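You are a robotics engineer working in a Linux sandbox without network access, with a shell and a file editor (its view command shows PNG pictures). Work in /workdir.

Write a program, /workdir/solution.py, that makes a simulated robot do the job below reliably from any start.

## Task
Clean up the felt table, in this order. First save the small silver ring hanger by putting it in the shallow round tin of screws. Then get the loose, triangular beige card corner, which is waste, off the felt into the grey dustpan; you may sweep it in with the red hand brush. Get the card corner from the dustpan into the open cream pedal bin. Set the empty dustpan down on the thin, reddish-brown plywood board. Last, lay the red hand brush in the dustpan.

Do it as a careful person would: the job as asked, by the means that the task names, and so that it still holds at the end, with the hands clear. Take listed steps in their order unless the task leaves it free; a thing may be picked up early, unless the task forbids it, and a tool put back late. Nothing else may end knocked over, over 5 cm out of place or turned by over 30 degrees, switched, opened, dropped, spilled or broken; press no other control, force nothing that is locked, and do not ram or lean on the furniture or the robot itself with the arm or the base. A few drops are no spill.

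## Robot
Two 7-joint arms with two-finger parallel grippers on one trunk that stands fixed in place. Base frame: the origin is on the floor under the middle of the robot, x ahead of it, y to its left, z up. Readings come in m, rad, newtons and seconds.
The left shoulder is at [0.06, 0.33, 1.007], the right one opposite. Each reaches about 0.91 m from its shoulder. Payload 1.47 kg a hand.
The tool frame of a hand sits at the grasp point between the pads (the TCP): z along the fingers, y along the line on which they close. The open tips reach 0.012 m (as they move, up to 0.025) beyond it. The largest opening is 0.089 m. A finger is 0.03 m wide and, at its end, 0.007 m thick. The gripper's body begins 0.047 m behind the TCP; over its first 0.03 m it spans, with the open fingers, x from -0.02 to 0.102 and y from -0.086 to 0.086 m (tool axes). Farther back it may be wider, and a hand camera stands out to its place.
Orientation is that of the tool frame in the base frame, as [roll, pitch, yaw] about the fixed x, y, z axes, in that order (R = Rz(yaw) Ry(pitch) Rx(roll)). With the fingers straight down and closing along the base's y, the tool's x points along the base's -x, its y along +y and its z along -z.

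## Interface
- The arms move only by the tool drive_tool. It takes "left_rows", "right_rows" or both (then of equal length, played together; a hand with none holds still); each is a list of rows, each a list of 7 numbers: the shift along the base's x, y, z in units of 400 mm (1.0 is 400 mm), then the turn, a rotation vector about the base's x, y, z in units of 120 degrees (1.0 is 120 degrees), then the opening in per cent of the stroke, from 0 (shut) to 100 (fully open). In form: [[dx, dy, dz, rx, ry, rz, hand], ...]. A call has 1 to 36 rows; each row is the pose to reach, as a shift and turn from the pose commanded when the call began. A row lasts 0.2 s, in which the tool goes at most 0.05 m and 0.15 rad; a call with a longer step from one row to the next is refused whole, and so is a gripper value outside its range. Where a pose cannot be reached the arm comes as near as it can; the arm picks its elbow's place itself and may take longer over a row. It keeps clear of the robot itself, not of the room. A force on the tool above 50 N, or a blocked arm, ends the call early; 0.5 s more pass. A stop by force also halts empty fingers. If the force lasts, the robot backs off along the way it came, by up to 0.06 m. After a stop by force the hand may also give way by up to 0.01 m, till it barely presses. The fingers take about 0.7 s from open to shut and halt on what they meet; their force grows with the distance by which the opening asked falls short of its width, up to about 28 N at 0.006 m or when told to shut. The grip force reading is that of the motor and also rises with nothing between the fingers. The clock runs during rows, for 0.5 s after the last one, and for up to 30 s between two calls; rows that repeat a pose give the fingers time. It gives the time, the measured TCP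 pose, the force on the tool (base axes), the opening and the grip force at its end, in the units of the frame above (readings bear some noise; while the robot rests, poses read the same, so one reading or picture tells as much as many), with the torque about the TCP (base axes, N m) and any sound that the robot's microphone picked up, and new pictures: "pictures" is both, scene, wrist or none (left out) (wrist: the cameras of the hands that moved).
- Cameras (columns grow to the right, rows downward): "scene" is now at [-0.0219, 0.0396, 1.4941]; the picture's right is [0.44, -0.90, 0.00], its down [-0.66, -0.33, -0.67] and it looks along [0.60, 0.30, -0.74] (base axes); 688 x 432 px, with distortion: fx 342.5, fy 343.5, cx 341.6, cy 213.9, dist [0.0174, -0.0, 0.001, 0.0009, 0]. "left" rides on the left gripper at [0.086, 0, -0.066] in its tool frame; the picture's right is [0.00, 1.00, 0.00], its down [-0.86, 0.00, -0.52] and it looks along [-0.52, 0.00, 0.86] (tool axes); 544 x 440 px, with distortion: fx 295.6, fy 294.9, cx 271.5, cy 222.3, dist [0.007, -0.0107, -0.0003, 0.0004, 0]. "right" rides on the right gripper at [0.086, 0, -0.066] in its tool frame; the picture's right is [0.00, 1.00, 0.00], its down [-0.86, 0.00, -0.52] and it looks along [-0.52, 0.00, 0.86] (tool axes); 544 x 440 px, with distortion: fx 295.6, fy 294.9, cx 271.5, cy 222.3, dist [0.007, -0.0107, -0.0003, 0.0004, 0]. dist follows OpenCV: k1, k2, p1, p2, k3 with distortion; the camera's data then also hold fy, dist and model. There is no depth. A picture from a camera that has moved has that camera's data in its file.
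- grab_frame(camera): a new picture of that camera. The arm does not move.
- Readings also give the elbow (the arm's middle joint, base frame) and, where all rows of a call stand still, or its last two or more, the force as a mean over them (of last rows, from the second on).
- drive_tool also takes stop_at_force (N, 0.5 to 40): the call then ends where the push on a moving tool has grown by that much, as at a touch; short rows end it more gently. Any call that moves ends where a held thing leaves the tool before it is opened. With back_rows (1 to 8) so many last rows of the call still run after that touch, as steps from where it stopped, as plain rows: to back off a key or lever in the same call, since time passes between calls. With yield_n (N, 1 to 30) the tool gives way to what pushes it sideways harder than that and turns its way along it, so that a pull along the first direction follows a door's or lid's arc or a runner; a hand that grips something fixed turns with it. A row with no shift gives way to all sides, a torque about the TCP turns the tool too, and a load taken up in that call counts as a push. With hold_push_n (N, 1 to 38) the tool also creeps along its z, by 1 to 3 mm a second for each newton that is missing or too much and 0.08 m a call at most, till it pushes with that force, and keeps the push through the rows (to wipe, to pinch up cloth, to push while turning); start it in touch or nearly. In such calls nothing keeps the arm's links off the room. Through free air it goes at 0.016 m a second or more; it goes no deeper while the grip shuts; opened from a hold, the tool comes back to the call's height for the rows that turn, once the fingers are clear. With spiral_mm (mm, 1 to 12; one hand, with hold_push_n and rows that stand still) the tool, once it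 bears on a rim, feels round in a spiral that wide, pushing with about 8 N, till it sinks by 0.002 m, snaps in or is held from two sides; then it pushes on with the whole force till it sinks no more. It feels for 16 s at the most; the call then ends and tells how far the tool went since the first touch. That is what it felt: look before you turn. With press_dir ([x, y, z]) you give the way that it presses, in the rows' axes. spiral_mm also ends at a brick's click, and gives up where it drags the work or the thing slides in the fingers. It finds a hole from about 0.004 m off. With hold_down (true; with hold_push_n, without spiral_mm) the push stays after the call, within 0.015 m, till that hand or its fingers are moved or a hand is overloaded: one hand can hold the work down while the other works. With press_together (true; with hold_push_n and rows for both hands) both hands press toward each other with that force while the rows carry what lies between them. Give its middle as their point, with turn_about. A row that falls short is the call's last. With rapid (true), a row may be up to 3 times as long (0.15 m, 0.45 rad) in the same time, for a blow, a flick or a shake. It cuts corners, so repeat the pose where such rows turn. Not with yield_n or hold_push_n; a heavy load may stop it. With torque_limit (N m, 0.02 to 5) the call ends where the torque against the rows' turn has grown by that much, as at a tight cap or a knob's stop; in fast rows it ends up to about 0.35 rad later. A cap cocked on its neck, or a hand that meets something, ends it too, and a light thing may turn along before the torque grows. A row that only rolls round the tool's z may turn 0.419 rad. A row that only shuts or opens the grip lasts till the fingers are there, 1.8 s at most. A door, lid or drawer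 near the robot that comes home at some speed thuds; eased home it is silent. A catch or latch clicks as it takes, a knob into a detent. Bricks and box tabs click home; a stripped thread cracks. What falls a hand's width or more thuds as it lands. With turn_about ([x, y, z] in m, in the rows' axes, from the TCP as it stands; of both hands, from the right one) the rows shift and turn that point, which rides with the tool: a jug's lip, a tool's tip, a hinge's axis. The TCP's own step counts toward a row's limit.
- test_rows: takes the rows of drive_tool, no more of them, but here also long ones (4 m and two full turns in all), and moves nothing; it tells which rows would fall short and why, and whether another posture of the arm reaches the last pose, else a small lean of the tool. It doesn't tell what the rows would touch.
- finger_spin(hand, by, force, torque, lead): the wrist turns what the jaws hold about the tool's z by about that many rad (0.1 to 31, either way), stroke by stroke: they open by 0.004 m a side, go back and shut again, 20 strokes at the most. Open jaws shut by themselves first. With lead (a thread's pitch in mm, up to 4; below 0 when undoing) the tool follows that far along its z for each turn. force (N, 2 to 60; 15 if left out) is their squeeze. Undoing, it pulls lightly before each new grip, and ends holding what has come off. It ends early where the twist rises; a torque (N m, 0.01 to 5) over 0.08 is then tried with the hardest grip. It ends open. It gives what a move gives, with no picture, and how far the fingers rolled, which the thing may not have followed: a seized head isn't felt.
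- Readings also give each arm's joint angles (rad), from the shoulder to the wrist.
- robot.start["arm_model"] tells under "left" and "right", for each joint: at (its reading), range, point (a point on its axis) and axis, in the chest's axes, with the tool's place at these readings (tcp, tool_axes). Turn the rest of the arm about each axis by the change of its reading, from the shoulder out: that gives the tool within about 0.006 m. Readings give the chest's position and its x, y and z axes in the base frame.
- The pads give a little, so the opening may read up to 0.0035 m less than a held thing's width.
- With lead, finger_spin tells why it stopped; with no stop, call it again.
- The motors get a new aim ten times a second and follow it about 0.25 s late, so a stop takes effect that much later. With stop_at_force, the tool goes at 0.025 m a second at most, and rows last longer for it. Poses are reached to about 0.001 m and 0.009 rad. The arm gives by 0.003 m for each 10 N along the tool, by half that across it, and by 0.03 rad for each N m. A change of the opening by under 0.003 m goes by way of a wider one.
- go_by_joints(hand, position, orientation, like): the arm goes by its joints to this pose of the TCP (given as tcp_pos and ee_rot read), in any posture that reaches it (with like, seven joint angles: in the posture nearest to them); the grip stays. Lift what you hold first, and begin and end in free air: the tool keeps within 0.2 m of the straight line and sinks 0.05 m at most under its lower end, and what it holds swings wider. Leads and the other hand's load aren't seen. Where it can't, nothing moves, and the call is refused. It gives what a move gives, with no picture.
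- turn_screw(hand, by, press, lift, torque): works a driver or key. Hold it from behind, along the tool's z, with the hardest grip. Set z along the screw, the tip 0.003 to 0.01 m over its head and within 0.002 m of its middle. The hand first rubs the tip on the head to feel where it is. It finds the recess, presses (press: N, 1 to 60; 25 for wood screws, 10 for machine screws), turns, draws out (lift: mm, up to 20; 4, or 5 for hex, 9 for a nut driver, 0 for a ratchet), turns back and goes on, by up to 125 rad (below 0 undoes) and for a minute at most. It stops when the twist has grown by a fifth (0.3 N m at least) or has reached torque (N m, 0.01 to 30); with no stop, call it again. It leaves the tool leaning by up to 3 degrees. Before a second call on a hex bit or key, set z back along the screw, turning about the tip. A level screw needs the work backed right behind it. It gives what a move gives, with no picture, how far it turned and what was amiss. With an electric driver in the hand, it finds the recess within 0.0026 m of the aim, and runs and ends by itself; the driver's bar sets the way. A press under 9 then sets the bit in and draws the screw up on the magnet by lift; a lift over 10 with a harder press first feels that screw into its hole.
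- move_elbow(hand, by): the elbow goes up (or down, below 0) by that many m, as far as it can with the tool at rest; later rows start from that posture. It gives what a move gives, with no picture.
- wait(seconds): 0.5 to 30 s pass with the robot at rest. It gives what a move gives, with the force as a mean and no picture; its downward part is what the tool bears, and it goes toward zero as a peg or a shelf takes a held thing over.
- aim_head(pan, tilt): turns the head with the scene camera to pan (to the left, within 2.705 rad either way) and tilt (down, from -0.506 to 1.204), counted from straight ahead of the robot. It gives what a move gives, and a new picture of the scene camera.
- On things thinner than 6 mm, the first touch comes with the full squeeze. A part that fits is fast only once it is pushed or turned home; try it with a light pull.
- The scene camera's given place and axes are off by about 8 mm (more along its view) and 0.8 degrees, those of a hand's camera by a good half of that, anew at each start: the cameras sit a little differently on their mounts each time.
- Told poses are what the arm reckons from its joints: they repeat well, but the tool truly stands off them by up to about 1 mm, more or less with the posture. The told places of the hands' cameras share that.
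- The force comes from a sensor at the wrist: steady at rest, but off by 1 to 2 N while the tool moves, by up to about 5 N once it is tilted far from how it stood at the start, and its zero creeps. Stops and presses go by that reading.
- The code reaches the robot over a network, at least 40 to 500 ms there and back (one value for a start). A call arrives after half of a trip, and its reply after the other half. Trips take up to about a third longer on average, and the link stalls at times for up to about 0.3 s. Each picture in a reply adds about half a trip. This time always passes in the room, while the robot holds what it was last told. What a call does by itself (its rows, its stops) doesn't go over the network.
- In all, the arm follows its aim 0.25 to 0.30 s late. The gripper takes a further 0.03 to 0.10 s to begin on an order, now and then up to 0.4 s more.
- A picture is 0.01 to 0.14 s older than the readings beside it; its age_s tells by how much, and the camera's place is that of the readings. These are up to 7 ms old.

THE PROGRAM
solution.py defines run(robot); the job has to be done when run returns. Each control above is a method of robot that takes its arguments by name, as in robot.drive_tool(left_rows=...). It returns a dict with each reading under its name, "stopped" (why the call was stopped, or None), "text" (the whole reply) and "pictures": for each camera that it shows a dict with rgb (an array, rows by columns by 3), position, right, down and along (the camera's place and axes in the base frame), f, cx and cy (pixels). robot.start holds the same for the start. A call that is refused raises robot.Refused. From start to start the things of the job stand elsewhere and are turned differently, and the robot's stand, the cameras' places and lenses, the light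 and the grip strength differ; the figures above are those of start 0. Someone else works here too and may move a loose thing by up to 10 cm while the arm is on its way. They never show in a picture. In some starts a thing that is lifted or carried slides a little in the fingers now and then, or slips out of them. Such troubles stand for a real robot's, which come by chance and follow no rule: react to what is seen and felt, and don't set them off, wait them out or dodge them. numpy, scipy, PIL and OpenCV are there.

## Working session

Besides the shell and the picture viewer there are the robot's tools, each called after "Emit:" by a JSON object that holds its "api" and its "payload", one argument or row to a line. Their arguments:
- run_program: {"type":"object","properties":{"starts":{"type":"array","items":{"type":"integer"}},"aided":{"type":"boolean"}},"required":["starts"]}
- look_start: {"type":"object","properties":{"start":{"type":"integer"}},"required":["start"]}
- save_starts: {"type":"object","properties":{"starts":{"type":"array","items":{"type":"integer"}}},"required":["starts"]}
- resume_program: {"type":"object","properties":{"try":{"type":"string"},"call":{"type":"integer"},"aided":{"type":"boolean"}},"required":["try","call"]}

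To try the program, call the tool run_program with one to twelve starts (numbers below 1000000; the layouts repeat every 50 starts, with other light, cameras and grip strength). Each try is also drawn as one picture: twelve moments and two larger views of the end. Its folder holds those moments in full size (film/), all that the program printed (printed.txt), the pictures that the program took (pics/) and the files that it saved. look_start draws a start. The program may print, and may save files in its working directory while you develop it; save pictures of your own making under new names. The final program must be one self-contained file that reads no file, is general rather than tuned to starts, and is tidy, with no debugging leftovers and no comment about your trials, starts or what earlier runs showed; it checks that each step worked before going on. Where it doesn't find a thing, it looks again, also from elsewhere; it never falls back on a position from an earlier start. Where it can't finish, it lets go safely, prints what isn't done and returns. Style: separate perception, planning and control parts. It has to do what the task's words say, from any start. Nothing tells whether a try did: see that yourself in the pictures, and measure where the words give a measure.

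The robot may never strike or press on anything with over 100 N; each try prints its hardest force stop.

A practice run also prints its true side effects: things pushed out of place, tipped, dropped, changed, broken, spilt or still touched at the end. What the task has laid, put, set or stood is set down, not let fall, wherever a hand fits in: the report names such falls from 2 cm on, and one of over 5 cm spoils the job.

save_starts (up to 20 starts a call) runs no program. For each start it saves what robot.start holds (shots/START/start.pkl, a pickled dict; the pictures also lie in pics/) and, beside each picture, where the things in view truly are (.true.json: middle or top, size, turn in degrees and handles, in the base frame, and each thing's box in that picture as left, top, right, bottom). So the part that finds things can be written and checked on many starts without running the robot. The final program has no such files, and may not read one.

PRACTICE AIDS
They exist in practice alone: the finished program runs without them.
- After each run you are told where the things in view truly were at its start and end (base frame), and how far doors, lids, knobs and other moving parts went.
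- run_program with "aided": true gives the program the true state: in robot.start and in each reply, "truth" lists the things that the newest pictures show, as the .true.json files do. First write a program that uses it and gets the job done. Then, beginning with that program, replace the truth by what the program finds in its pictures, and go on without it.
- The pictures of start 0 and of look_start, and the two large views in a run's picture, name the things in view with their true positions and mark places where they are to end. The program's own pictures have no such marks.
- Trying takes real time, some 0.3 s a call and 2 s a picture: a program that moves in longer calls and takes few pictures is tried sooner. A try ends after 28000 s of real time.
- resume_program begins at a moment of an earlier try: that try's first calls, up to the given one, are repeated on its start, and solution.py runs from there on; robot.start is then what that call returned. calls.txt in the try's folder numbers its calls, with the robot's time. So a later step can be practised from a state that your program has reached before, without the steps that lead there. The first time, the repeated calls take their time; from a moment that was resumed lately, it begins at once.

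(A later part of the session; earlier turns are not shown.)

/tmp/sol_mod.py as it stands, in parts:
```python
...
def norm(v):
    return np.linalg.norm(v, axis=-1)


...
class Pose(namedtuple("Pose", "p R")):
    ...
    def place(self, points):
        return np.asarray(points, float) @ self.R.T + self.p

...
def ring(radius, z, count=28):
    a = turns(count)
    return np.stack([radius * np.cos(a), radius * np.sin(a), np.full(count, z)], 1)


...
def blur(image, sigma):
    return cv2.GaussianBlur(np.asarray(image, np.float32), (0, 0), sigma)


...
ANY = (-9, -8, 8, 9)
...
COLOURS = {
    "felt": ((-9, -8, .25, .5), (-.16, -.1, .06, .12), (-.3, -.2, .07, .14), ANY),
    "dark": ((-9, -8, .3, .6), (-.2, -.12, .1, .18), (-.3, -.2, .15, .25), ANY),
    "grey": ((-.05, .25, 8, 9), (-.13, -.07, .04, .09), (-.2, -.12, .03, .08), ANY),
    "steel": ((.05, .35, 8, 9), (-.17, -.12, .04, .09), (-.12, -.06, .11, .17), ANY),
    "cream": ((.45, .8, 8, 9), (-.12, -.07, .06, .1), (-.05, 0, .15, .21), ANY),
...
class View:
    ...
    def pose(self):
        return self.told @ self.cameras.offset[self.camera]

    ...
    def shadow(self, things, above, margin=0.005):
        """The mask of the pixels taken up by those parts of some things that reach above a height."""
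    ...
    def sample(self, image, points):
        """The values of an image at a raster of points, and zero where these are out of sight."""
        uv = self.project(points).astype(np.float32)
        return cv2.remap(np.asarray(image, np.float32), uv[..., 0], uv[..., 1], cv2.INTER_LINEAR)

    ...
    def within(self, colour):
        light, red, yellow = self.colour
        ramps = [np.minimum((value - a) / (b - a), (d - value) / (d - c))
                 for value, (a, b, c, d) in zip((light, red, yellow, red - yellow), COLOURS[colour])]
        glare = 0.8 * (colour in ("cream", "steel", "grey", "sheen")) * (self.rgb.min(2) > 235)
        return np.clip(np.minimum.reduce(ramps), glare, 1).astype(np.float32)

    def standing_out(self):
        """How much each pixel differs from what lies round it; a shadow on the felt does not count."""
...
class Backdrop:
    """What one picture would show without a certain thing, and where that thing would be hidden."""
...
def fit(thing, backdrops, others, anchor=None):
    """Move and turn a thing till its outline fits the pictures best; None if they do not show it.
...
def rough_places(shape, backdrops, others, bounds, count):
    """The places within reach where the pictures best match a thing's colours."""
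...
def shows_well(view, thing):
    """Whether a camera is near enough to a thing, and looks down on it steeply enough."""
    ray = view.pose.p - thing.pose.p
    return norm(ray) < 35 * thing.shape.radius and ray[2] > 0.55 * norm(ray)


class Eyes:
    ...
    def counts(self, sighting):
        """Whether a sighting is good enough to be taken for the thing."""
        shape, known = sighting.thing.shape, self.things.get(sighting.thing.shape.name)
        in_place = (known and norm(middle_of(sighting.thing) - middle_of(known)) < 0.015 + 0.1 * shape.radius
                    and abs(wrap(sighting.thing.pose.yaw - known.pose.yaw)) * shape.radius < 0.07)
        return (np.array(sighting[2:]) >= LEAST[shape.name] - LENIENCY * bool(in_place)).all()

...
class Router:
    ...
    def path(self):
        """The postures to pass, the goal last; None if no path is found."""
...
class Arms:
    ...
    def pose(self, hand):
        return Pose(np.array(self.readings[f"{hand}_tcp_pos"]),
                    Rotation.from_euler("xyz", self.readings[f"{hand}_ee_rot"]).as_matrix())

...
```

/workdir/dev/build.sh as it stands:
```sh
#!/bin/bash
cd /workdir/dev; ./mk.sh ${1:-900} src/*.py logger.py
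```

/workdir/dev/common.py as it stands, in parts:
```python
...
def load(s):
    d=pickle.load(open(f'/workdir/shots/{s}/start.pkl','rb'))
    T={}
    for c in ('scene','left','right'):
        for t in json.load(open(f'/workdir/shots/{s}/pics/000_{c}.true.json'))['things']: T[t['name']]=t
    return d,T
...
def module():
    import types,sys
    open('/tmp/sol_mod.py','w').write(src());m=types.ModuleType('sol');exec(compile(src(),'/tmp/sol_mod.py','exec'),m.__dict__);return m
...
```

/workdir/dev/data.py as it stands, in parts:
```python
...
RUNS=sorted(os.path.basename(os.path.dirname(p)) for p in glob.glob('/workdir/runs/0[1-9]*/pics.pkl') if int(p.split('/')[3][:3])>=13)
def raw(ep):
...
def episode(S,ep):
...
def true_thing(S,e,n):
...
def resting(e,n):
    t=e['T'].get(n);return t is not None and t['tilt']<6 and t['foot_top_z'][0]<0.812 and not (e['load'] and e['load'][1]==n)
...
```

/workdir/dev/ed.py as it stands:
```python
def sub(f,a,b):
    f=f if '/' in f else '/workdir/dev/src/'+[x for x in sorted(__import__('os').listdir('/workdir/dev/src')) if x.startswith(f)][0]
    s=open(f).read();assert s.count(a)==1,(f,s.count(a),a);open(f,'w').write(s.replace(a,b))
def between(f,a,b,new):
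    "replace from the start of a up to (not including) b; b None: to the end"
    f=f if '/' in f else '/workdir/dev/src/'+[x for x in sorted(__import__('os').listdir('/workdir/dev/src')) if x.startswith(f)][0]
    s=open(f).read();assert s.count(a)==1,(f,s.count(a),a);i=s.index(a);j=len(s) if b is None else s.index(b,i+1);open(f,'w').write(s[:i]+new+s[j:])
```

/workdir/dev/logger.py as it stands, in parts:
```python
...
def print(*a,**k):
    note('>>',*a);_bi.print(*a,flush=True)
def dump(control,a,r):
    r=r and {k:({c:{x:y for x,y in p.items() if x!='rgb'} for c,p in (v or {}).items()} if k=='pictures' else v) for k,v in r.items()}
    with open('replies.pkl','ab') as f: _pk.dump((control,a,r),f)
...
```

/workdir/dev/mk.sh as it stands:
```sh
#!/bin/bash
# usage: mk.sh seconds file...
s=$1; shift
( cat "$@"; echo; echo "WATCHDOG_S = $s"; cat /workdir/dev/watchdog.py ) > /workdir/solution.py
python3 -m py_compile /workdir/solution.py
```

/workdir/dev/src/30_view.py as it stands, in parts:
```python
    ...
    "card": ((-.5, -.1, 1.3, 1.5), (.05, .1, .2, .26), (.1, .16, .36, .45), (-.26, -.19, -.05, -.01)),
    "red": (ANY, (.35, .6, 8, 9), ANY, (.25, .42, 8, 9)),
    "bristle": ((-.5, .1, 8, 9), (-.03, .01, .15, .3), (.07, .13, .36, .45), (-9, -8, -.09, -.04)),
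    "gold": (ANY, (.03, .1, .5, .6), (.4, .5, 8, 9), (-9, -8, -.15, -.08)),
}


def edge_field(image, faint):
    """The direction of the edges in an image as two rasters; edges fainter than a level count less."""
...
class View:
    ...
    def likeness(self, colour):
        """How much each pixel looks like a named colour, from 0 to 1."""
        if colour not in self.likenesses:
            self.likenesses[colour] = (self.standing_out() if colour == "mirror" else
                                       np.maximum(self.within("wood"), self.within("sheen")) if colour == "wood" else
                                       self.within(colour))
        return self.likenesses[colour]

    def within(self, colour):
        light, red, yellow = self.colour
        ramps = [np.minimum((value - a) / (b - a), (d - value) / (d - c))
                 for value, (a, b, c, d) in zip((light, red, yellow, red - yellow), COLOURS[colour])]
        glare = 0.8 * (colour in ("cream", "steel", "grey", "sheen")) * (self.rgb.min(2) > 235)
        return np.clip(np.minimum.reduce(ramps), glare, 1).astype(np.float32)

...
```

```bash
cd /workdir/dev; cat > tcard3.py <<'E'
from data import *
S=module();R=[]
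eps=[r for r in RUNS if int(r[:3])>=26 and not 38<=int(r[:3])<=41]
for ep in eps[int(sys.argv[1])::2]:
    for e in episode(S,ep):
        v=e['view'];raw=np.log(S.blur(v.rgb,.6)+5);base=[float(np.median((x-c)[::20,::20])) for x,c in zip(((raw[...,0]+2*raw[...,1]+raw[...,2])/4,raw[...,0]-raw[...,1],raw[...,1]-raw[...,2]),v.colour)]
        for n,loc in (('card',[(x,y,.027) for x,y in ((0,.012),(.012,.01),(-.012,.01),(0,.022))]),('bin',None),('dustpan',[(x,y,.003) for x in (0,.05,.1) for y in (-.08,0,.08)]),('board',[(x,y,.004) for x in (-.1,0,.1) for y in (-.08,0,.08)]),('tin',S.ring(.025,.005,8))):
            if loc is None or not resting(e,n) or n not in e.get('seen',{n}): continue
            t=true_thing(S,e,n);pts=t.pose.place(loc)[None]
            oth=[true_thing(S,e,k) for k in S.STANCES if k!=n and resting(e,k)]
            if v.sample(v.free&~v.shadow(oth,t.pose.p[2]+.008),pts).min()<1 or not S.shows_well(v,t): continue
            R.append((n,e['tag'],v.camera,*[float(np.median(v.sample(ch,pts))) for ch in v.colour],*base,float(np.median(v.sample(v.rgb.max(2),pts)))))
pickle.dump(R,open('/tmp/col_%s.pkl'%sys.argv[1],'wb'))
E
(OMP_NUM_THREADS=1 timeout 560 python tcard3.py 0 & OMP_NUM_THREADS=1 timeout 560 python tcard3.py 1; wait) 2>&1 | tail -5; python - <<'E'
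import pickle,numpy as np
np.set_printoptions(precision=3,suppress=True)
R=pickle.load(open('/tmp/col_0.pkl','rb'))+pickle.load(open('/tmp/col_1.pkl','rb'))
for n in ('card','dustpan','board','tin'):
    A=np.array([r[3:] for r in R if r[0]==n]);print(n,len(A));print(np.percentile(A,[0,1,50,99,100],axis=0).T[:3])
    if n=='card': print('felt',np.percentile(A[:,3:],[0,1,50,99,100],axis=0).T)
    X=np.column_stack([np.ones(len(A)),A[:,3]-4,A[:,4]-.03,A[:,5]-.03,np.maximum(A[:,6]-200,0)/55])
    for k in (1,2):
        c=np.linalg.lstsq(X,A[:,k],rcond=None)[0];print(' ',k,c,'sd %.3f -> %.3f'%(A[:,k].std(),(A[:,k]-X@c).std()))
E
```

```text
card 1286
[[0.156 0.499 0.952 1.205 1.339]
 [0.027 0.09  0.139 0.168 0.192]
 [0.185 0.207 0.245 0.264 0.281]]
felt [[  3.451   3.659   3.974   4.39    4.566]
 [ -0.064  -0.024   0.055   0.175   0.222]
 [ -0.051  -0.003   0.053   0.126   0.165]
 [ 97.831 115.123 165.6   225.583 254.917]]
  1 [ 0.142 -0.039 -0.159  0.004 -0.035] sd 0.015 -> 0.011
  2 [ 0.244 -0.014 -0.016 -0.045 -0.045] sd 0.012 -> 0.010
dustpan 703
[[ 0.402  0.567  0.785  1.105  1.301]
 [-0.033 -0.023 -0.006  0.02   0.076]
 [-0.031 -0.024 -0.007  0.012  0.052]]
  1 [-0.003  0.004 -0.117  0.041  0.   ] sd 0.009 -> 0.008
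  2 [-0.003  0.009 -0.007 -0.088  0.   ] sd 0.006 -> 0.005
board 615
[[ 0.4    0.445  0.613  0.861  0.903]
 [-0.019  0.244  0.349  0.384  0.397]
 [-0.013  0.126  0.265  0.317  0.341]]
  1 [ 0.343 -0.042 -0.21  -0.065  0.   ] sd 0.032 -> 0.031
  2 [ 0.257 -0.047 -0.199 -0.138  0.   ] sd 0.041 -> 0.040
tin 1337
[[ 0.205  0.391  0.628  1.14   1.459]
 [-0.116 -0.1   -0.044  0.021  0.031]
 [-0.063 -0.026  0.038  0.077  0.093]]
  1 [-0.032  0.096 -0.073  0.017  0.038] sd 0.031 -> 0.026
  2 [ 0.04   0.054 -0.013 -0.062 -0.032] sd 0.023 -> 0.022
```

```bash
cd /workdir/dev; cat tsurv.py; echo ----; cat tfind.py | head -40; ls /workdir/shots | wc -l
```

```text
"the survey of logged runs, replayed"
import sys;sys.path.insert(0,'/workdir/dev')
from replay import *; from data import raw,true_thing
for run in sys.argv[1:]:
    import types
    text=src();S=types.ModuleType('sol');exec(compile(text,'/tmp/sol_mod.py','exec'),S.__dict__)
    job=S.Job(Robot(run));job.survey();e=[e for e in raw(run) if e['stage']=='survey'][0];o=run
    for n in S.STANCES:
        t=true_thing(S,e,n);f=job.eyes.things.get(n)
        o+=' %s %s'%(n,'-' if not f else '?' if not t else '%.0f/%.0f'%(1000*S.norm((f.pose.p-t.pose.p)[:2]),np.degrees(S.wrap(f.pose.yaw-t.pose.yaw))))
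    print(o,job.eyes.doubted,[round(w.offset,3) for w in job.eyes.walls],flush=True)
----
from data import *
S=module();names=sys.argv[1].split(',');eps=[int(a) if a.isdigit() else a for a in sys.argv[2:]]
def err(th,tr):
    sym={'board':np.pi,'tin':1e-6}.get(th.shape.name,2*np.pi);d=(th.pose.yaw-tr.pose.yaw+sym/2)%sym-sym/2
    return np.linalg.norm((th.pose.p-tr.pose.p)[:2])*1000,np.degrees(d)
R={n:[] for n in names}
for ep in eps:
    es=[e for e in episode(S,ep) if e['stage']=='survey'];T={n:true_thing(S,es[0],n) for n in S.STANCES};T={n:t for n,t in T.items() if t}
    for n in names:
        t0=time.time();order=['bin','dustpan','board','card','tin','brush','hanger'];others={k:T[k] for k in order[:order.index(n)] if k in T};sh=S.STANCES[n][0]
        B=[S.Backdrop(e['view'],sh,0.8,others) for e in es];out=[]
        for c in S.rough_places(sh,B,others,S.TABLE_GRID,4):
            s=S.fit(c,B,others)
            if s: out.append((*(err(s.thing,T[n]) if n in T else (999,0)),s.score,s.fill,s.clear,s.seen,*s.thing.pose.p[:2]))
        R[n].append((ep,np.array(out).reshape(-1,8),time.time()-t0))
np.set_printoptions(precision=2,suppress=True,linewidth=200)
for n in names:
    lim=150 if n in('dustpan','brush','bin','board') else 25;best=[];false=[];miss=[]
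    for ep,o,t in R[n]:
        near=o[o[:,0]<lim]
        if len(near): best.append((ep,near[near[:,2].argmax()]))
        else: miss.append(ep)
        false+=[(ep,r) for r in o[o[:,0]>=lim]]
    b=abs(np.array([r for e,r in best]));print('==',n,'time %.1f'%np.mean([t for _,_,t in R[n]]),'missed',miss)
    print(' err mm',np.percentile(b[:,0],[50,90,100]),'deg',np.percentile(b[:,1],[50,90,100]),'fill',np.percentile(b[:,3],[0,10,50]),'clear',np.percentile(b[:,4],[0,10,50]))
    for e,r in best:
        if r[0]>15 or abs(r[1])>8 and n!='hanger' or r[3]<0.7: print('  bad',e,r[:6])
    for e,r in sorted(false,key=lambda f:-f[1][3]-f[1][4])[:3]: print('  false',e,r)
40
```

```bash
cd /workdir/dev; cat > tcard4.py <<'E'
from data import *
S=module();n='card';R=[]
VAR={'old':S.COLOURS['card'],'wide':((-.5,-.1,1.35,1.6),(-.02,.04,.2,.26),(.1,.16,.36,.45),(-.28,-.21,-.05,-.01))}
eps=['026_start59']+[r for r in RUNS if int(r[:3])>=35 and not 38<=int(r[:3])<=41]
for ep in eps[int(sys.argv[1])::2]:
    es=episode(S,ep);sv=[e for e in es if e['stage']=='survey']
    groups=[sv]+[[e] for e in es if e['stage'][:2] in (('take','card'),('look','card'),('look','hanger')) and e['camera']!='scene'][:8]
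    for g in groups:
        e=g[0]
        if not resting(e,n): continue
        t=true_thing(S,e,n);others={k:true_thing(S,e,k) for k in ('bin','dustpan','board') if resting(e,k)}
        for name,c in VAR.items():
            S.COLOURS['card']=c
            for x in g: x['view'].likenesses.pop('card',None)
            B=[S.Backdrop(x['view'],S.CARD,t.pose.p[2],others) for x in g]
            for st in S.rough_places(S.CARD,B,others,S.TABLE_GRID,4):
                s=S.fit(st,B,others)
                if s: R.append((name,g is sv,e['tag'],1000*S.norm((s.thing.pose.p-t.pose.p)[:2]),s.score,s.fill,s.clear,s.seen,*s.thing.pose.p[:2]))
pickle.dump(R,open('/tmp/c4_%s.pkl'%sys.argv[1],'wb'))
E
(OMP_NUM_THREADS=1 timeout 570 python tcard4.py 0 & OMP_NUM_THREADS=1 timeout 570 python tcard4.py 1; wait) 2>&1 | tail -5; cat > tcard5.py <<'E'
import pickle,numpy as np
np.set_printoptions(precision=2,suppress=True)
R=pickle.load(open('/tmp/c4_0.pkl','rb'))+pickle.load(open('/tmp/c4_1.pkl','rb'))
for name in sorted({r[0] for r in R}):
  for sv in (True,False):
    Q=[r for r in R if r[0]==name and r[1]==sv and r[7]>.6];T=np.array([r[3:] for r in Q if r[3]<12]);print(name,sv,len(T),'err',np.percentile(T[:,0],[50,95]),'fill',np.percentile(T[:,2],[0,2,10,50]),'clear',np.percentile(T[:,3],[0,2,10,50]))
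    for r in sorted([r for r in Q if r[3]>50],key=lambda r:-min(r[5]-.7,r[6]-.76))[:5]: print('   false',r[2],np.array(r[3:]))
E
python tcard5.py
```

```text
old True 49 err [3.57 6.55] fill [0.88 0.89 0.91 0.95] clear [0.87 0.89 0.91 0.94]
   false 37/214 000_s [ 316.63 1353.72    0.89    0.68    1.      0.7    -0.19]
   false 35/120 000_s [1025.53  699.71    0.87    0.68    0.91    0.19    0.78]
   false 37/232 000_s [ 442.15 1224.43    0.85    0.67    1.      0.7    -0.38]
   false 37/227 000_s [ 487.66 1238.5     0.89    0.67    1.      0.7    -0.19]
   false 36/136 000_s [ 434.04 1312.52    0.86    0.67    1.      0.71   -0.38]
old False 282 err [3.52 7.75] fill [0.56 0.77 0.89 0.98] clear [0.57 0.8  0.94 0.99]
   false 37/218 065_l [ 384.11 1108.74    0.81    0.85    0.7     0.24   -0.27]
   false 37/218 065_l [ 392.87 1089.46    0.84    0.8     0.63    0.24   -0.28]
   false 35/122 055_r [ 205.67 1341.27    0.72    1.      0.62    0.56   -0.45]
   false 35/122 055_r [ 180.49 1397.6     0.66    0.77    0.88    0.34   -0.46]
   false 42/203 052_r [ 407.27 1018.09    0.78    0.72    0.88    0.43   -0.39]
wide True 49 err [3.22 6.26] fill [0.89 0.91 0.92 0.96] clear [0.89 0.89 0.92 0.94]
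   false 26/59 000_s [249.13 631.52   0.85   0.86   1.     0.23  -1.03]
   false 42/212 000_s [ 231.7  2097.48    0.84    0.85    1.      0.59   -0.21]
   false 36/136 000_s [ 304.5  1876.78    0.85    0.85    1.      0.58   -0.26]
   false 42/206 000_s [ 305.82 2088.8     0.85    0.85    1.      0.58   -0.26]
   false 35/129 000_s [ 256.72 1939.92    0.86    0.85    1.      0.59   -0.26]
wide False 297 err [3.28 7.97] fill [0.73 0.84 0.93 0.99] clear [0.58 0.84 0.95 0.99]
   false 35/131 045_l [ 374.04 3075.79    0.9     0.88    0.88    0.62   -0.19]
   false 37/218 065_l [ 384.11 1108.74    0.81    0.85    0.7     0.24   -0.27]
   false 42/264 040_l [ 177.46 2447.28    0.75    0.97    1.      0.58   -0.07]
   false 42/201 052_l [ 171.72 2350.43    0.75    0.92    1.      0.6    -0.16]
   false 35/122 055_r [ 207.33 1348.76    0.73    1.      0.62    0.56   -0.45]
```

```bash
cd /workdir/dev; cat > /tmp/e1.py <<'E'
import sys;sys.path.insert(0,'/workdir/dev')
from ed import *
sub('30','''    "red": (ANY,''','''    "pale": ((-.5, -.1, 1.35, 1.6), (-.02, .04, .2, .26), (.1, .16, .36, .45), (-.28, -.21, -.05, -.01)),
    "red": (ANY,''')
sub('30','''    "gold": (ANY, (.03, .1, .5, .6), (.4, .5, 8, 9), (-9, -8, -.15, -.08)),
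}
''','''    "gold": (ANY, (.03, .1, .5, .6), (.4, .5, 8, 9), (-9, -8, -.15, -.08)),
}
# How a colour may also look in some light, and how much that counts.
OTHER_LOOKS = {"wood": ("sheen", 1.0), "card": ("pale", 0.74)}
''')
between('30','''        if colour not in self.likenesses:''','''    def within(self''','''        if colour not in self.likenesses:
            like = self.standing_out() if colour == "mirror" else self.within(colour)
            if colour in OTHER_LOOKS:
                look, weight = OTHER_LOOKS[colour]
                like = np.maximum(like, weight * self.within(look))
            self.likenesses[colour] = like
        return self.likenesses[colour]

''')
E
python /tmp/e1.py; sed -i "s/^VAR=.*/VAR={'w70':.70,'w77':.77}/; s/S.COLOURS\['card'\]=c/S.OTHER_LOOKS['card']=('pale',c)/" tcard4.py; (OMP_NUM_THREADS=1 timeout 570 python tcard4.py 0 & OMP_NUM_THREADS=1 timeout 570 python tcard4.py 1; wait) 2>&1 | tail -5; python tcard5.py
```

```text
w70 True 49 err [3.56 6.55] fill [0.89 0.89 0.91 0.95] clear [0.88 0.89 0.91 0.94]
   false 37/214 000_s [ 315.75 1357.43    0.89    0.68    1.      0.7    -0.19]
   false 35/122 000_s [ 299.98 1193.73    0.86    0.68    1.      0.71   -0.38]
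   false 35/120 000_s [1025.53  699.75    0.87    0.68    0.91    0.19    0.78]
   false 37/232 000_s [ 442.15 1244.49    0.86    0.67    1.      0.7    -0.38]
   false 37/214 000_s [ 284.43 1424.3     0.89    0.66    1.      0.68   -0.15]
w70 False 291 err [3.45 7.4 ] fill [0.61 0.71 0.89 0.98] clear [0.58 0.82 0.95 0.99]
   false 37/218 065_l [ 384.11 1108.74    0.81    0.85    0.7     0.24   -0.27]
   false 37/218 065_l [ 392.87 1089.46    0.84    0.8     0.63    0.24   -0.28]
   false 35/122 055_r [ 205.67 1341.27    0.72    1.      0.62    0.56   -0.45]
   false 35/131 045_l [ 380.85 1198.01    0.66    0.73    0.88    0.63   -0.2 ]
   false 35/122 055_r [ 180.49 1397.6     0.66    0.77    0.88    0.34   -0.46]
w77 True 49 err [3.56 6.55] fill [0.89 0.9  0.92 0.95] clear [0.89 0.89 0.91 0.94]
   false 26/59 000_s [248.62 326.11   0.68   0.86   1.     0.23  -1.03]
   false 37/209 000_s [228.99 187.05   0.66   0.7    1.     0.2   -1.01]
   false 37/214 000_s [ 315.75 1357.52    0.89    0.68    1.      0.7    -0.19]
   false 35/122 000_s [ 299.98 1199.98    0.86    0.68    1.      0.71   -0.38]
   false 37/218 000_s [ 552.75 1139.51    0.86    0.68    1.      0.69   -0.18]
w77 False 293 err [3.43 7.39] fill [0.67 0.76 0.9  0.98] clear [0.58 0.84 0.95 0.99]
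   false 37/218 065_l [ 384.11 1108.74    0.81    0.85    0.7     0.24   -0.27]
   false 37/218 065_l [ 392.87 1089.46    0.84    0.8     0.63    0.24   -0.28]
   false 35/122 055_r [ 207.03 1341.38    0.72    1.      0.62    0.56   -0.45]
   false 35/131 045_l [ 371.37 1446.52    0.7     0.75    0.62    0.61   -0.22]
   false 35/131 045_l [ 379.12 1614.65    0.71    0.73    0.88    0.62   -0.2 ]
```

```bash
cd /workdir; dev/build.sh 1200; grep -B4 -A2 "slipped" runs/042_start210/log.txt runs/042_start201/log.txt -h | cut -c1-210
```

```text
  find dustpan 1/0
112  196.2 drive l p[0.491 0.158 0.832] w0.0295 g0 F[ 0.6  0.1 -0.1] 
113  197.9 drive l p[0.491 0.159 0.832] w0.0031 g25 F[ 0.2  0.4 -0.2] 
114  199.7 drive l p[0.492 0.159 0.947] w0.0000 g21 F[ 0.6  0.1 -0.7]  [dustpan (0.402, 0.192, 0.832, -94.0, 0) rel[-0.033  0.09   0.115]]
>> Trying again: the dustpan slipped out of the fingers.
===== look dustpan None
115    0.0 grab_ left
--
  find dustpan 4/-0
127  217.6 drive l p[0.522 0.157 0.832] w0.0300 g0 F[ 0.8  0.  -0.1] 
128  219.3 drive l p[0.522 0.156 0.832] w0.0029 g25 F[-0.1  0.8 -0.2]  [dustpan (0.404, 0.191, 0.832, -94.0, 0) rel[ 0.027 -0.12  -0.001]]
129  221.1 drive l p[0.523 0.158 0.948] w0.0000 g23 F[ 0.2  0.1 -0.4]  [dustpan (0.427, 0.195, 0.832, -96.0, 0) rel[ 0.031 -0.099  0.115]]
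>> Trying again: the dustpan slipped out of the fingers.
===== look dustpan None
130    0.0 grab_ left
--
  find dustpan 1/0
 97  205.8 drive l p[0.49  0.257 0.832] w0.0296 g0 F[ 0.1 -0.5 -0.1] 
 98  207.7 drive l p[0.49  0.257 0.833] w0.0029 g26 F[-0.4 -0.2  0.1] 
 99  210.1 drive l p[0.492 0.258 0.941] w0.0000 g23 F[ 0.2 -0.1 -0.1] STOP stopped in row 6 (left hand): the held thing left the tool; the commanded pose is now the measured one [dustpan (0.371, 0.29, 0.832, -9
>> Trying again: the dustpan slipped out of the fingers.
===== look dustpan None
100    0.0 grab_ left
```

Emit:
{"api": "run_program", "payload": {
  "starts": [254,213,216,219,220,221,222,223,224,225,228,229],
  "aided": true
}}

```text
start 254: the program ran to its end; ended at 294 s after 171 calls; force stops 0; side effects: none; picture: runs/043_start254/film.png
truly, at the start (base frame, m): picture hanger middle [0.489, 0.28, 0.807], turned 0.0 degrees; screw tin middle [0.564, -0.029, 0.807], turned -84.0 degrees; card corner middle [0.364, -0.362, 0.813], turned -99.0 degrees; dustpan middle [0.37, 0.188, 0.832], turned -90.0 degrees; pedal bin middle [0.35, 0.583, 0.972], turned -102.0 degrees; plywood backing board middle [0.775, 0.266, 0.802], turned -6.0 degrees; hand brush middle [0.69, 0.554, 0.839], turned -10.0 degrees; pedal bin lid middle [0.495, 0.554, 1.274], turned to 94.0 degrees (shut 0.0, open 94.0)
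truly, at the end (base frame, m): picture hanger middle [0.568, -0.029, 0.813], turned -41.0 degrees; screw tin middle [0.564, -0.029, 0.807], turned -84.0 degrees; dustpan middle [0.765, 0.269, 0.836], turned 176.0 degrees; pedal bin middle [0.35, 0.583, 0.972], turned -102.0 degrees; plywood backing board middle [0.775, 0.266, 0.802], turned -6.0 degrees; hand brush middle [0.74, 0.303, 0.846], turned -125.0 degrees; pedal bin lid middle [0.495, 0.554, 1.274], turned to 94.0 degrees (shut 0.0, open 94.0); pedal middle [0.203, 0.613, 0.839], turned to -0.0 degrees (shut 0.0, open 6.0)
truly, parts that move: pedal bin lid turns from 0 (shut) to 94 (open) degrees: 94 at the start, 94 to 94 on the way, 94 at the end; stapler base turns from 170 (shut) to 0 (open) degrees: 0.2 at the start, 0.2 to 0.2 on the way, 0.2 at the end; pedal turns from 0 (shut) to 6 (open) degrees: -0 at the start, -0 to -0 on the way, -0 at the end; stapler handle turns from 0 (shut) to 8 (open) degrees: -0 at the start, -0 to -0 on the way, -0 at the end
Trying again: the dustpan slipped out of the fingers.
Trying again: the dustpan is not where it was.
The table is cleaned up.

start 213: the program ran to its end; ended at 285 s after 139 calls; force stops 0; side effects: none; picture: runs/043_start213/film.png
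truly, at the start (base frame, m): picture hanger middle [0.489, 0.28, 0.807], turned 0.0 degrees; screw tin middle [0.555, -0.143, 0.807], turned -58.0 degrees; card corner middle [0.305, -0.044, 0.813], turned -38.0 degrees; dustpan middle [0.37, 0.187, 0.832], turned -90.0 degrees; pedal bin middle [0.34, 0.51, 0.972], turned 0.0 degrees; plywood backing board middle [0.756, 0.259, 0.802], turned 15.0 degrees; hand brush middle [0.627, 0.49, 0.839], turned -6.0 degrees
truly, at the end (base frame, m): picture hanger middle [0.56, -0.137, 0.813], turned 24.0 degrees; screw tin middle [0.555, -0.143, 0.807], turned -58.0 degrees; dustpan middle [0.753, 0.257, 0.836], turned -165.0 degrees; pedal bin middle [0.34, 0.51, 0.972], turned 0.0 degrees; plywood backing board middle [0.756, 0.259, 0.802], turned 15.0 degrees; hand brush middle [0.73, 0.262, 0.846], turned -119.0 degrees; pedal bin lid middle [0.34, 0.658, 1.274], turned to 94.0 degrees (shut 0.0, open 94.0)
truly, parts that move: pedal turns from 0 (shut) to 6 (open) degrees: -0 at the start, -0 to -0 on the way, -0 at the end; stapler handle turns from 0 (shut) to 8 (open) degrees: -0 at the start, -0 to -0 on the way, -0 at the end; pedal bin lid turns from 0 (shut) to 94 (open) degrees: 94 at the start, 94 to 94 on the way, 94 at the end; stapler base turns from 170 (shut) to 0 (open) degrees: 0.1 at the start, 0.1 to 0.1 on the way, 0.1 at the end
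The table is cleaned up.

start 216: the program ran to its end; ended at 249 s after 135 calls; force stops 0; side effects: none; picture: runs/043_start216/film.png
truly, at the start (base frame, m): picture hanger middle [0.489, 0.28, 0.807], turned 0.0 degrees; screw tin middle [0.509, -0.139, 0.807], turned -85.0 degrees; card corner middle [0.406, -0.14, 0.813], turned 14.0 degrees; dustpan middle [0.37, 0.188, 0.832], turned -90.0 degrees; pedal bin middle [0.398, 0.565, 0.972], turned 78.0 degrees; plywood backing board middle [0.7, 0.25, 0.802], turned -90.0 degrees; hand brush middle [0.818, 0.587, 0.839], turned -57.0 degrees; pedal bin lid middle [0.253, 0.595, 1.274], turned to 94.0 degrees (shut 0.0, open 94.0)
truly, at the end (base frame, m): picture hanger middle [0.515, -0.14, 0.813], turned -58.0 degrees; screw tin middle [0.509, -0.139, 0.807], turned -85.0 degrees; dustpan middle [0.699, 0.25, 0.836], turned 90.0 degrees; pedal bin middle [0.398, 0.565, 0.972], turned 78.0 degrees; plywood backing board middle [0.7, 0.25, 0.802], turned -90.0 degrees; hand brush middle [0.748, 0.297, 0.847], turned 179.0 degrees; pedal bin lid middle [0.253, 0.595, 1.274], turned to 94.0 degrees (shut 0.0, open 94.0)
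truly, parts that move: pedal bin lid turns from 0 (shut) to 94 (open) degrees: 94 at the start, 94 to 94 on the way, 94 at the end; pedal turns from 0 (shut) to 6 (open) degrees: -0 at the start, -0 to -0 on the way, -0 at the end; stapler base turns from 170 (shut) to 0 (open) degrees: 0.2 at the start, 0.2 to 0.2 on the way, 0.2 at the end; stapler handle turns from 0 (shut) to 8 (open) degrees: -0 at the start, -0 to -0 on the way, -0 at the end
The table is cleaned up.

start 219: the program ran to its end; ended at 264 s after 148 calls; force stops 0; side effects: none; picture: runs/043_start219/film.png
truly, at the start (base frame, m): picture hanger middle [0.539, 0.33, 0.807], turned 0.0 degrees; screw tin middle [0.499, -0.002, 0.807], turned 90.0 degrees; card corner middle [0.294, -0.045, 0.813], turned -149.0 degrees; dustpan middle [0.42, 0.238, 0.832], turned -90.0 degrees; pedal bin middle [0.323, 0.633, 0.972], turned 87.0 degrees; plywood backing board middle [0.75, 0.3, 0.802], turned -90.0 degrees; hand brush middle [0.682, 0.527, 0.839], turned 179.0 degrees; pedal bin lid middle [0.175, 0.641, 1.274], turned to 94.0 degrees (shut 0.0, open 94.0)
truly, at the end (base frame, m): picture hanger middle [0.501, 0.0, 0.811], turned -55.0 degrees; screw tin middle [0.499, -0.002, 0.807], turned 90.0 degrees; dustpan middle [0.742, 0.304, 0.836], turned 92.0 degrees; pedal bin middle [0.323, 0.633, 0.972], turned 87.0 degrees; plywood backing board middle [0.75, 0.3, 0.802], turned -90.0 degrees; hand brush middle [0.758, 0.323, 0.846], turned 137.0 degrees; pedal bin lid middle [0.175, 0.641, 1.274], turned to 94.0 degrees (shut 0.0, open 94.0)
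truly, parts that move: pedal bin lid turns from 0 (shut) to 94 (open) degrees: 94 at the start, 94 to 94 on the way, 94 at the end; pedal turns from 0 (shut) to 6 (open) degrees: -0 at the start, -0 to -0 on the way, -0 at the end; stapler base turns from 170 (shut) to 0 (open) degrees: 0.2 at the start, 0.2 to 0.2 on the way, 0.2 at the end; stapler handle turns from 0 (shut) to 8 (open) degrees: -0 at the start, -0 to -0 on the way, -0 at the end
The table is cleaned up.

start 220: the program ran to its end; ended at 248 s after 153 calls; force stops 0; side effects: none; picture: runs/043_start220/film.png
truly, at the start (base frame, m): picture hanger middle [0.489, 0.28, 0.807], turned 0.0 degrees; screw tin middle [0.541, -0.061, 0.807], turned 125.0 degrees; card corner middle [0.369, -0.226, 0.813], turned -81.0 degrees; dustpan middle [0.37, 0.188, 0.832], turned -90.0 degrees; pedal bin middle [0.283, 0.567, 0.972], turned 87.0 degrees; plywood backing board middle [0.7, 0.25, 0.802], turned -90.0 degrees; hand brush middle [0.673, 0.553, 0.839], turned -167.0 degrees; pedal bin lid middle [0.135, 0.576, 1.274], turned to 94.0 degrees (shut 0.0, open 94.0)
truly, at the end (base frame, m): picture hanger middle [0.541, -0.06, 0.812], turned -48.0 degrees; screw tin middle [0.541, -0.061, 0.807], turned 125.0 degrees; dustpan middle [0.696, 0.25, 0.836], turned 91.0 degrees; pedal bin middle [0.283, 0.567, 0.972], turned 87.0 degrees; plywood backing board middle [0.7, 0.25, 0.802], turned -90.0 degrees; hand brush middle [0.679, 0.266, 0.846], turned 46.0 degrees; pedal bin lid middle [0.135, 0.576, 1.274], turned to 94.0 degrees (shut 0.0, open 94.0)
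truly, parts that move: pedal bin lid turns from 0 (shut) to 94 (open) degrees: 94 at the start, 94 to 94 on the way, 94 at the end; pedal turns from 0 (shut) to 6 (open) degrees: -0 at the start, -0 to -0 on the way, -0 at the end; stapler base turns from 170 (shut) to 0 (open) degrees: 0.2 at the start, 0.2 to 0.2 on the way, 0.2 at the end; stapler handle turns from 0 (shut) to 8 (open) degrees: -0 at the start, -0 to -0 on the way, -0 at the end
Trying again: the dustpan slipped out of the fingers.
The table is cleaned up.

start 221: the program ran to its end; ended at 245 s after 140 calls; force stops 0; side effects: none; picture: runs/043_start221/film.png
truly, at the start (base frame, m): picture hanger middle [0.489, 0.23, 0.807], turned 0.0 degrees; screw tin middle [0.479, -0.107, 0.807], turned -10.0 degrees; card corner middle [0.24, -0.15, 0.813], turned -143.0 degrees; dustpan middle [0.37, 0.138, 0.832], turned -90.0 degrees; pedal bin middle [0.383, 0.499, 0.972], turned -5.0 degrees; plywood backing board middle [0.7, 0.2, 0.802], turned -90.0 degrees; hand brush middle [0.752, 0.488, 0.839], turned 25.0 degrees
truly, at the end (base frame, m): picture hanger middle [0.483, -0.104, 0.813], turned -30.0 degrees; screw tin middle [0.479, -0.107, 0.807], turned -10.0 degrees; dustpan middle [0.697, 0.198, 0.836], turned 90.0 degrees; pedal bin middle [0.383, 0.499, 0.972], turned -5.0 degrees; plywood backing board middle [0.7, 0.2, 0.802], turned -90.0 degrees; hand brush middle [0.682, 0.216, 0.846], turned 46.0 degrees; pedal bin lid middle [0.395, 0.646, 1.274], turned to 94.0 degrees (shut 0.0, open 94.0)
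truly, parts that move: pedal turns from 0 (shut) to 6 (open) degrees: -0 at the start, -0 to -0 on the way, -0 at the end; stapler base turns from 170 (shut) to 0 (open) degrees: 0.2 at the start, 0.2 to 0.2 on the way, 0.2 at the end; stapler handle turns from 0 (shut) to 8 (open) degrees: -0 at the start, -0 to -0 on the way, -0 at the end; pedal bin lid turns from 0 (shut) to 94 (open) degrees: 94 at the start, 94 to 94 on the way, 94 at the end
The table is cleaned up.

start 222: the program ran to its end; ended at 230 s after 132 calls; force stops 0; side effects: none; picture: runs/043_start222/film.png
truly, at the start (base frame, m): picture hanger middle [0.489, 0.28, 0.807], turned 0.0 degrees; screw tin middle [0.502, -0.105, 0.807], turned 14.0 degrees; card corner middle [0.42, -0.3, 0.813], turned -59.0 degrees; dustpan middle [0.37, 0.188, 0.832], turned -90.0 degrees; pedal bin middle [0.357, 0.573, 0.972], turned 89.0 degrees; plywood backing board middle [0.76, 0.237, 0.802], turned -173.0 degrees; hand brush middle [0.787, 0.556, 0.839], turned 43.0 degrees; pedal bin lid middle [0.209, 0.577, 1.274], turned to 94.0 degrees (shut 0.0, open 94.0)
truly, at the end (base frame, m): picture hanger middle [0.506, -0.103, 0.811], turned -55.0 degrees; screw tin middle [0.502, -0.105, 0.807], turned 14.0 degrees; dustpan middle [0.752, 0.241, 0.836], turned -170.0 degrees; pedal bin middle [0.357, 0.573, 0.972], turned 89.0 degrees; plywood backing board middle [0.76, 0.237, 0.802], turned -173.0 degrees; hand brush middle [0.714, 0.266, 0.846], turned -111.0 degrees; pedal bin lid middle [0.209, 0.577, 1.274], turned to 94.0 degrees (shut 0.0, open 94.0)
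truly, parts that move: pedal bin lid turns from 0 (shut) to 94 (open) degrees: 94 at the start, 94 to 94 on the way, 94 at the end; pedal turns from 0 (shut) to 6 (open) degrees: -0 at the start, -0 to -0 on the way, -0 at the end; stapler base turns from 170 (shut) to 0 (open) degrees: 0.2 at the start, 0.2 to 0.2 on the way, 0.2 at the end; stapler handle turns from 0 (shut) to 8 (open) degrees: -0 at the start, -0 to -0 on the way, -0 at the end
The table is cleaned up.

start 223: the program ran to its end; ended at 248 s after 142 calls; force stops 0; side effects: none; picture: runs/043_start223/film.png
truly, at the start (base frame, m): picture hanger middle [0.489, 0.38, 0.807], turned 0.0 degrees; screw tin middle [0.467, 0.044, 0.807], turned -111.0 degrees; card corner middle [0.337, -0.116, 0.813], turned -98.0 degrees; dustpan middle [0.37, 0.288, 0.832], turned -90.0 degrees; pedal bin middle [0.283, 0.662, 0.972], turned -168.0 degrees; plywood backing board middle [0.7, 0.35, 0.802], turned -90.0 degrees; hand brush middle [0.801, 0.689, 0.839], turned -69.0 degrees; pedal bin lid middle [0.313, 0.517, 1.274], turned to 94.0 degrees (shut 0.0, open 94.0)
truly, at the end (base frame, m): picture hanger middle [0.472, 0.042, 0.813], turned -62.0 degrees; screw tin middle [0.467, 0.044, 0.807], turned -111.0 degrees; dustpan middle [0.698, 0.347, 0.836], turned 90.0 degrees; pedal bin middle [0.283, 0.662, 0.972], turned -168.0 degrees; plywood backing board middle [0.7, 0.35, 0.802], turned -90.0 degrees; hand brush middle [0.732, 0.38, 0.846], turned 151.0 degrees; pedal bin lid middle [0.313, 0.517, 1.274], turned to 94.0 degrees (shut 0.0, open 94.0)
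truly, parts that move: pedal bin lid turns from 0 (shut) to 94 (open) degrees: 94 at the start, 94 to 94 on the way, 94 at the end; stapler base turns from 170 (shut) to 0 (open) degrees: 0.2 at the start, 0.2 to 0.2 on the way, 0.2 at the end; stapler handle turns from 0 (shut) to 8 (open) degrees: -0 at the start, -0 to -0 on the way, -0 at the end; pedal turns from 0 (shut) to 6 (open) degrees: -0 at the start, -0 to -0 on the way, -0 at the end
The table is cleaned up.

start 224: the program ran to its end; ended at 247 s after 127 calls; force stops 0; side effects: none; picture: runs/043_start224/film.png
truly, at the start (base frame, m): picture hanger middle [0.539, 0.33, 0.807], turned 0.0 degrees; screw tin middle [0.545, -0.106, 0.807], turned -69.0 degrees; card corner middle [0.402, -0.234, 0.813], turned 179.0 degrees; dustpan middle [0.42, 0.238, 0.832], turned -90.0 degrees; pedal bin middle [0.321, 0.604, 0.972], turned 91.0 degrees; plywood backing board middle [0.75, 0.3, 0.802], turned -90.0 degrees; hand brush middle [0.668, 0.6, 0.839], turned -151.0 degrees; pedal bin lid middle [0.173, 0.602, 1.274], turned to 94.0 degrees (shut 0.0, open 94.0)
truly, at the end (base frame, m): screw tin middle [0.545, -0.106, 0.807], turned -69.0 degrees; dustpan middle [0.746, 0.3, 0.836], turned 91.0 degrees; pedal bin middle [0.321, 0.604, 0.972], turned 91.0 degrees; plywood backing board middle [0.75, 0.3, 0.802], turned -90.0 degrees; hand brush middle [0.761, 0.321, 0.846], turned 136.0 degrees; pedal bin lid middle [0.173, 0.602, 1.274], turned to 94.0 degrees (shut 0.0, open 94.0)
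truly, parts that move: pedal bin lid turns from 0 (shut) to 94 (open) degrees: 94 at the start, 94 to 94 on the way, 94 at the end; pedal turns from 0 (shut) to 6 (open) degrees: -0 at the start, -0 to -0 on the way, -0 at the end; stapler handle turns from 0 (shut) to 8 (open) degrees: -0 at the start, -0 to -0 on the way, -0 at the end; stapler base turns from 170 (shut) to 0 (open) degrees: 0.2 at the start, 0.2 to 0.2 on the way, 0.2 at the end
The table is cleaned up.

start 225: the program ran to its end; ended at 304 s after 157 calls; force stops 0; side effects: none; picture: runs/043_start225/film.png
truly, at the start (base frame, m): picture hanger middle [0.489, 0.28, 0.807], turned 0.0 degrees; screw tin middle [0.546, -0.163, 0.807], turned 5.0 degrees; card corner middle [0.278, -0.228, 0.813], turned 7.0 degrees; dustpan middle [0.37, 0.188, 0.832], turned -90.0 degrees; pedal bin middle [0.283, 0.531, 0.972], turned 91.0 degrees; plywood backing board middle [0.7, 0.25, 0.802], turned -90.0 degrees; hand brush middle [0.682, 0.583, 0.839], turned 137.0 degrees; pedal bin lid middle [0.135, 0.529, 1.274], turned to 94.0 degrees (shut 0.0, open 94.0)
truly, at the end (base frame, m): screw tin middle [0.546, -0.163, 0.807], turned 5.0 degrees; dustpan middle [0.698, 0.244, 0.836], turned 91.0 degrees; pedal bin middle [0.283, 0.531, 0.972], turned 91.0 degrees; plywood backing board middle [0.7, 0.25, 0.802], turned -90.0 degrees; hand brush middle [0.715, 0.264, 0.846], turned 136.0 degrees; pedal bin lid middle [0.135, 0.529, 1.274], turned to 94.0 degrees (shut 0.0, open 94.0); pedal middle [0.433, 0.533, 0.839], turned to -0.0 degrees (shut 0.0, open 6.0)
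truly, parts that move: pedal bin lid turns from 0 (shut) to 94 (open) degrees: 94 at the start, 94 to 94 on the way, 94 at the end; pedal turns from 0 (shut) to 6 (open) degrees: -0 at the start, -0 to -0 on the way, -0 at the end; stapler handle turns from 0 (shut) to 8 (open) degrees: -0 at the start, -0 to -0 on the way, -0 at the end; stapler base turns from 170 (shut) to 0 (open) degrees: 0.2 at the start, 0.2 to 0.2 on the way, 0.2 at the end
Trying again: no free way for the arm.
Trying again: no free way for the arm.
The table is cleaned up.

start 228: the program ran to its end; ended at 264 s after 140 calls; force stops 0; side effects: none; picture: runs/043_start228/film.png
truly, at the start (base frame, m): picture hanger middle [0.489, 0.33, 0.807], turned 0.0 degrees; screw tin middle [0.501, -0.107, 0.807], turned -8.0 degrees; card corner middle [0.233, 0.012, 0.813], turned -104.0 degrees; dustpan middle [0.37, 0.238, 0.832], turned -90.0 degrees; pedal bin middle [0.333, 0.618, 0.972], turned 83.0 degrees; plywood backing board middle [0.719, 0.311, 0.802], turned -79.0 degrees; hand brush middle [0.674, 0.587, 0.839], turned 172.0 degrees; pedal bin lid middle [0.186, 0.637, 1.274], turned to 94.0 degrees (shut 0.0, open 94.0)
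truly, at the end (base frame, m): picture hanger middle [0.504, -0.106, 0.811], turned -67.0 degrees; screw tin middle [0.501, -0.107, 0.807], turned -8.0 degrees; dustpan middle [0.718, 0.312, 0.836], turned 102.0 degrees; pedal bin middle [0.333, 0.618, 0.972], turned 83.0 degrees; plywood backing board middle [0.719, 0.311, 0.802], turned -79.0 degrees; hand brush middle [0.698, 0.327, 0.846], turned 57.0 degrees; pedal bin lid middle [0.186, 0.637, 1.274], turned to 94.0 degrees (shut 0.0, open 94.0)
truly, parts that move: pedal bin lid turns from 0 (shut) to 94 (open) degrees: 94 at the start, 94 to 94 on the way, 94 at the end; pedal turns from 0 (shut) to 6 (open) degrees: -0 at the start, -0 to -0 on the way, -0 at the end; stapler base turns from 170 (shut) to 0 (open) degrees: 0.2 at the start, 0.2 to 0.2 on the way, 0.2 at the end; stapler handle turns from 0 (shut) to 8 (open) degrees: -0 at the start, -0 to -0 on the way, -0 at the end
The table is cleaned up.

start 229: the program ran to its end; ended at 249 s after 142 calls; force stops 0; side effects: none; picture: runs/043_start229/film.png
truly, at the start (base frame, m): picture hanger middle [0.489, 0.28, 0.807], turned 0.0 degrees; screw tin middle [0.465, -0.076, 0.807], turned 53.0 degrees; card corner middle [0.336, -0.224, 0.813], turned -113.0 degrees; dustpan middle [0.37, 0.188, 0.832], turned -90.0 degrees; pedal bin middle [0.364, 0.584, 0.972], turned -86.0 degrees; plywood backing board middle [0.7, 0.25, 0.802], turned -90.0 degrees; hand brush middle [0.662, 0.588, 0.839], turned -45.0 degrees
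truly, at the end (base frame, m): picture hanger middle [0.464, -0.071, 0.811], turned -21.0 degrees; screw tin middle [0.465, -0.076, 0.807], turned 53.0 degrees; dustpan middle [0.698, 0.251, 0.836], turned 89.0 degrees; pedal bin middle [0.364, 0.584, 0.972], turned -86.0 degrees; plywood backing board middle [0.7, 0.25, 0.802], turned -90.0 degrees; hand brush middle [0.672, 0.273, 0.846], turned 44.0 degrees; pedal bin lid middle [0.512, 0.595, 1.274], turned to 94.0 degrees (shut 0.0, open 94.0); pedal middle [0.214, 0.573, 0.839], turned to -0.0 degrees (shut 0.0, open 6.0)
truly, parts that move: pedal turns from 0 (shut) to 6 (open) degrees: -0 at the start, -0 to -0 on the way, -0 at the end; stapler base turns from 170 (shut) to 0 (open) degrees: 0.2 at the start, 0.2 to 0.2 on the way, 0.2 at the end; stapler handle turns from 0 (shut) to 8 (open) degrees: -0 at the start, -0 to -0 on the way, -0 at the end; pedal bin lid turns from 0 (shut) to 94 (open) degrees: 94 at the start, 94 to 94 on the way, 94 at the end
The table is cleaned up.
```

```bash
cd /workdir; python dev/verdict.py 043; grep -B6 -A6 "slipped" runs/043_start254/log.txt runs/043_start220/log.txt -h | cut -c1-250;  grep -B5 -A4 "no free way" runs/043_start225/log.txt | cut -c1-200
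```

```text
043_start213 hang(-2 7 z13 y82 t50) card(9 10 z37 y22 t0) dust(-3 -1 z36 y-180 t0) brus(21 -11 z46 y46 t1)
043_start216 hang(2 6 z13 y27 t50) card(-13 -5 z37 y77 t0) dust(-0 -1 z36 y-180 t0) brus(47 -49 z47 y89 t1)
043_start219 hang(2 -2 z11 y-145 t2) card(-11 -8 z37 y86 t0) dust(-4 -8 z36 y-178 t0) brus(18 -17 z46 y45 t0)
043_start220 hang(1 -1 z12 y-173 t19) card(-12 -12 z37 y-101 t0) dust(-0 -4 z36 y-179 t0) brus(16 17 z46 y-45 t1)
043_start221 hang(3 4 z13 y-20 t50) card(43 -20 z37 y-51 t0) dust(2 -3 z36 y-180 t0) brus(18 15 z46 y-44 t1)
043_start222 hang(4 1 z11 y-69 t2) card(21 -54 z37 y-119 t0) dust(7 -5 z36 y3 t0) brus(33 -31 z46 y59 t1)
043_start223 hang(0 5 z13 y49 t50) card(-23 -63 z37 y-152 t0) dust(3 -2 z36 y-180 t0) brus(33 -34 z46 y61 t0)
043_start224 hang(5 5 z13 y16 t50) card(-62 61 z37 y-141 t180) dust(-0 -4 z36 y-179 t0) brus(21 -15 z46 y45 t1)
043_start225 hang(10 3 z13 y7 t50) card(10 -50 z37 y-88 t0) dust(6 -2 z36 y-179 t0) brus(20 -17 z46 y45 t0)
043_start228 hang(3 1 z11 y-59 t2) card(-60 17 z37 y-165 t180) dust(-1 -1 z36 y-179 t0) brus(19 16 z46 y-45 t1)
043_start229 hang(3 4 z11 y-74 t2) card(9 -11 z37 y11 t0) dust(-1 -2 z36 y179 t0) brus(22 26 z46 y-45 t1)
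043_start254 hang(0 4 z13 y43 t50) card(-11 -67 z37 y-100 t0) dust(-10 2 z36 y-178 t0) brus(27 -32 z46 y59 t0)
106  189.3 drive l p[0.493 0.156 0.874] w0.0300 g0 F[0.1 0.1 0.1] 
107    0.0 grab_ left
  find dustpan 2/0
108  191.9 drive l p[0.493 0.157 0.835] w0.0300 g0 F[0.  0.3 0.4] 
109  193.6 drive l p[0.493 0.157 0.834] w0.0031 g24 F[-0.3  0.4  0.3]  [dustpan (0.372, 0.188, 0.832, -90.0, 0) rel[ 0.03  -0.121  0.01 ]]
110  195.6 drive l p[0.493 0.156 0.95 ] w0.0000 g22 F[-0.4  0.3  0. ]  [dustpan (0.414, 0.207, 0.832, -96.0, 0) rel[ 0.018 -0.078  0.127]]
>> Trying again: the dustpan slipped out of the fingers.
===== look dustpan None
111    0.0 grab_ left
  find dustpan 2/1
  transfer left c0.4 g0.0 x0.03 lean 0 roll 0 0.3s
===== take dustpan None
112  197.4 drive l p[0.492 0.156 0.95 ] w0.0300 g0 F[-0.2  0.1  0. ] 
--
  find dustpan NO
 90  155.3 aim_h 
  find dustpan NO
 91  157.9 drive l p[0.493 0.159 0.832] w0.0304 g0 F[ 0.  -0.1 -0.5] 
 92  159.7 drive l p[0.493 0.159 0.832] w0.0029 g26 F[-0.9  0.1 -0.6]  [dustpan (0.372, 0.188, 0.832, -90.0, 0) rel[-0.029  0.121 -0.   ]]
 93  161.7 drive l p[0.493 0.159 0.948] w0.0000 g20 F[-0.1  0.2 -0.5]  [dustpan (0.405, 0.199, 0.832, -93.0, 0) rel[-0.041  0.089  0.116]]
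>> Trying again: the dustpan slipped out of the fingers.
===== look dustpan None
 94    0.0 grab_ left
  find dustpan 3/0
  transfer left c0.3 g0.0 x0.03 lean 0 roll 0 0.1s
===== take dustpan None
 95  163.3 drive l p[0.493 0.159 0.948] w0.0300 g0 F[-0.2  0.5 -0.6] 
 96  179.8 go_by l p[ 0.292 -0.047  1.318] w0.0300 g0 F[ 0.  -0.2 -0.1] 
 97  181.9 go_by l p[ 0.292 -0.047  1.316] w0.0300 g0 F[-0.4 -0.3 -0.1] 
 98  183.4 go_by l p[ 0.291 -0.048  1.316] w0.0300 g0 F[-0.1  0.   0.3] dq[-0.31  0.    0.32  0.   -0.    0.    0.  ] 
  route None 0.015 [0.021 0.068] 4.2s
  route None 0.0075 [0.021 0.068] 4.1s
>> Trying again: no free way for the arm.
  transfer left c0.6 g0.0 x0.03 lean 0 roll 0 0.5s
===== take dustpan None
 99  193.1 drive l p[ 0.291 -0.048  1.317] w0.0300 g0 F[ 0.  -0.3  0.2] 
  route None 0.03 [0.021 0.071] 3.9s
  route None 0.015 [0.021 0.071] 5.5s
  route None 0.0075 [0.021 0.071] 5.0s
>> Trying again: no free way for the arm.
  transfer left c0.6 g0.0 x0.03 lean 15 roll 0 0.6s
===== take dustpan None
100  208.2 drive l p[ 0.291 -0.048  1.317] w0.0300 g0 F[-0.1 -0.3  0.2] 
  route None 0.03 [0.021 0.074] 3.8s
```

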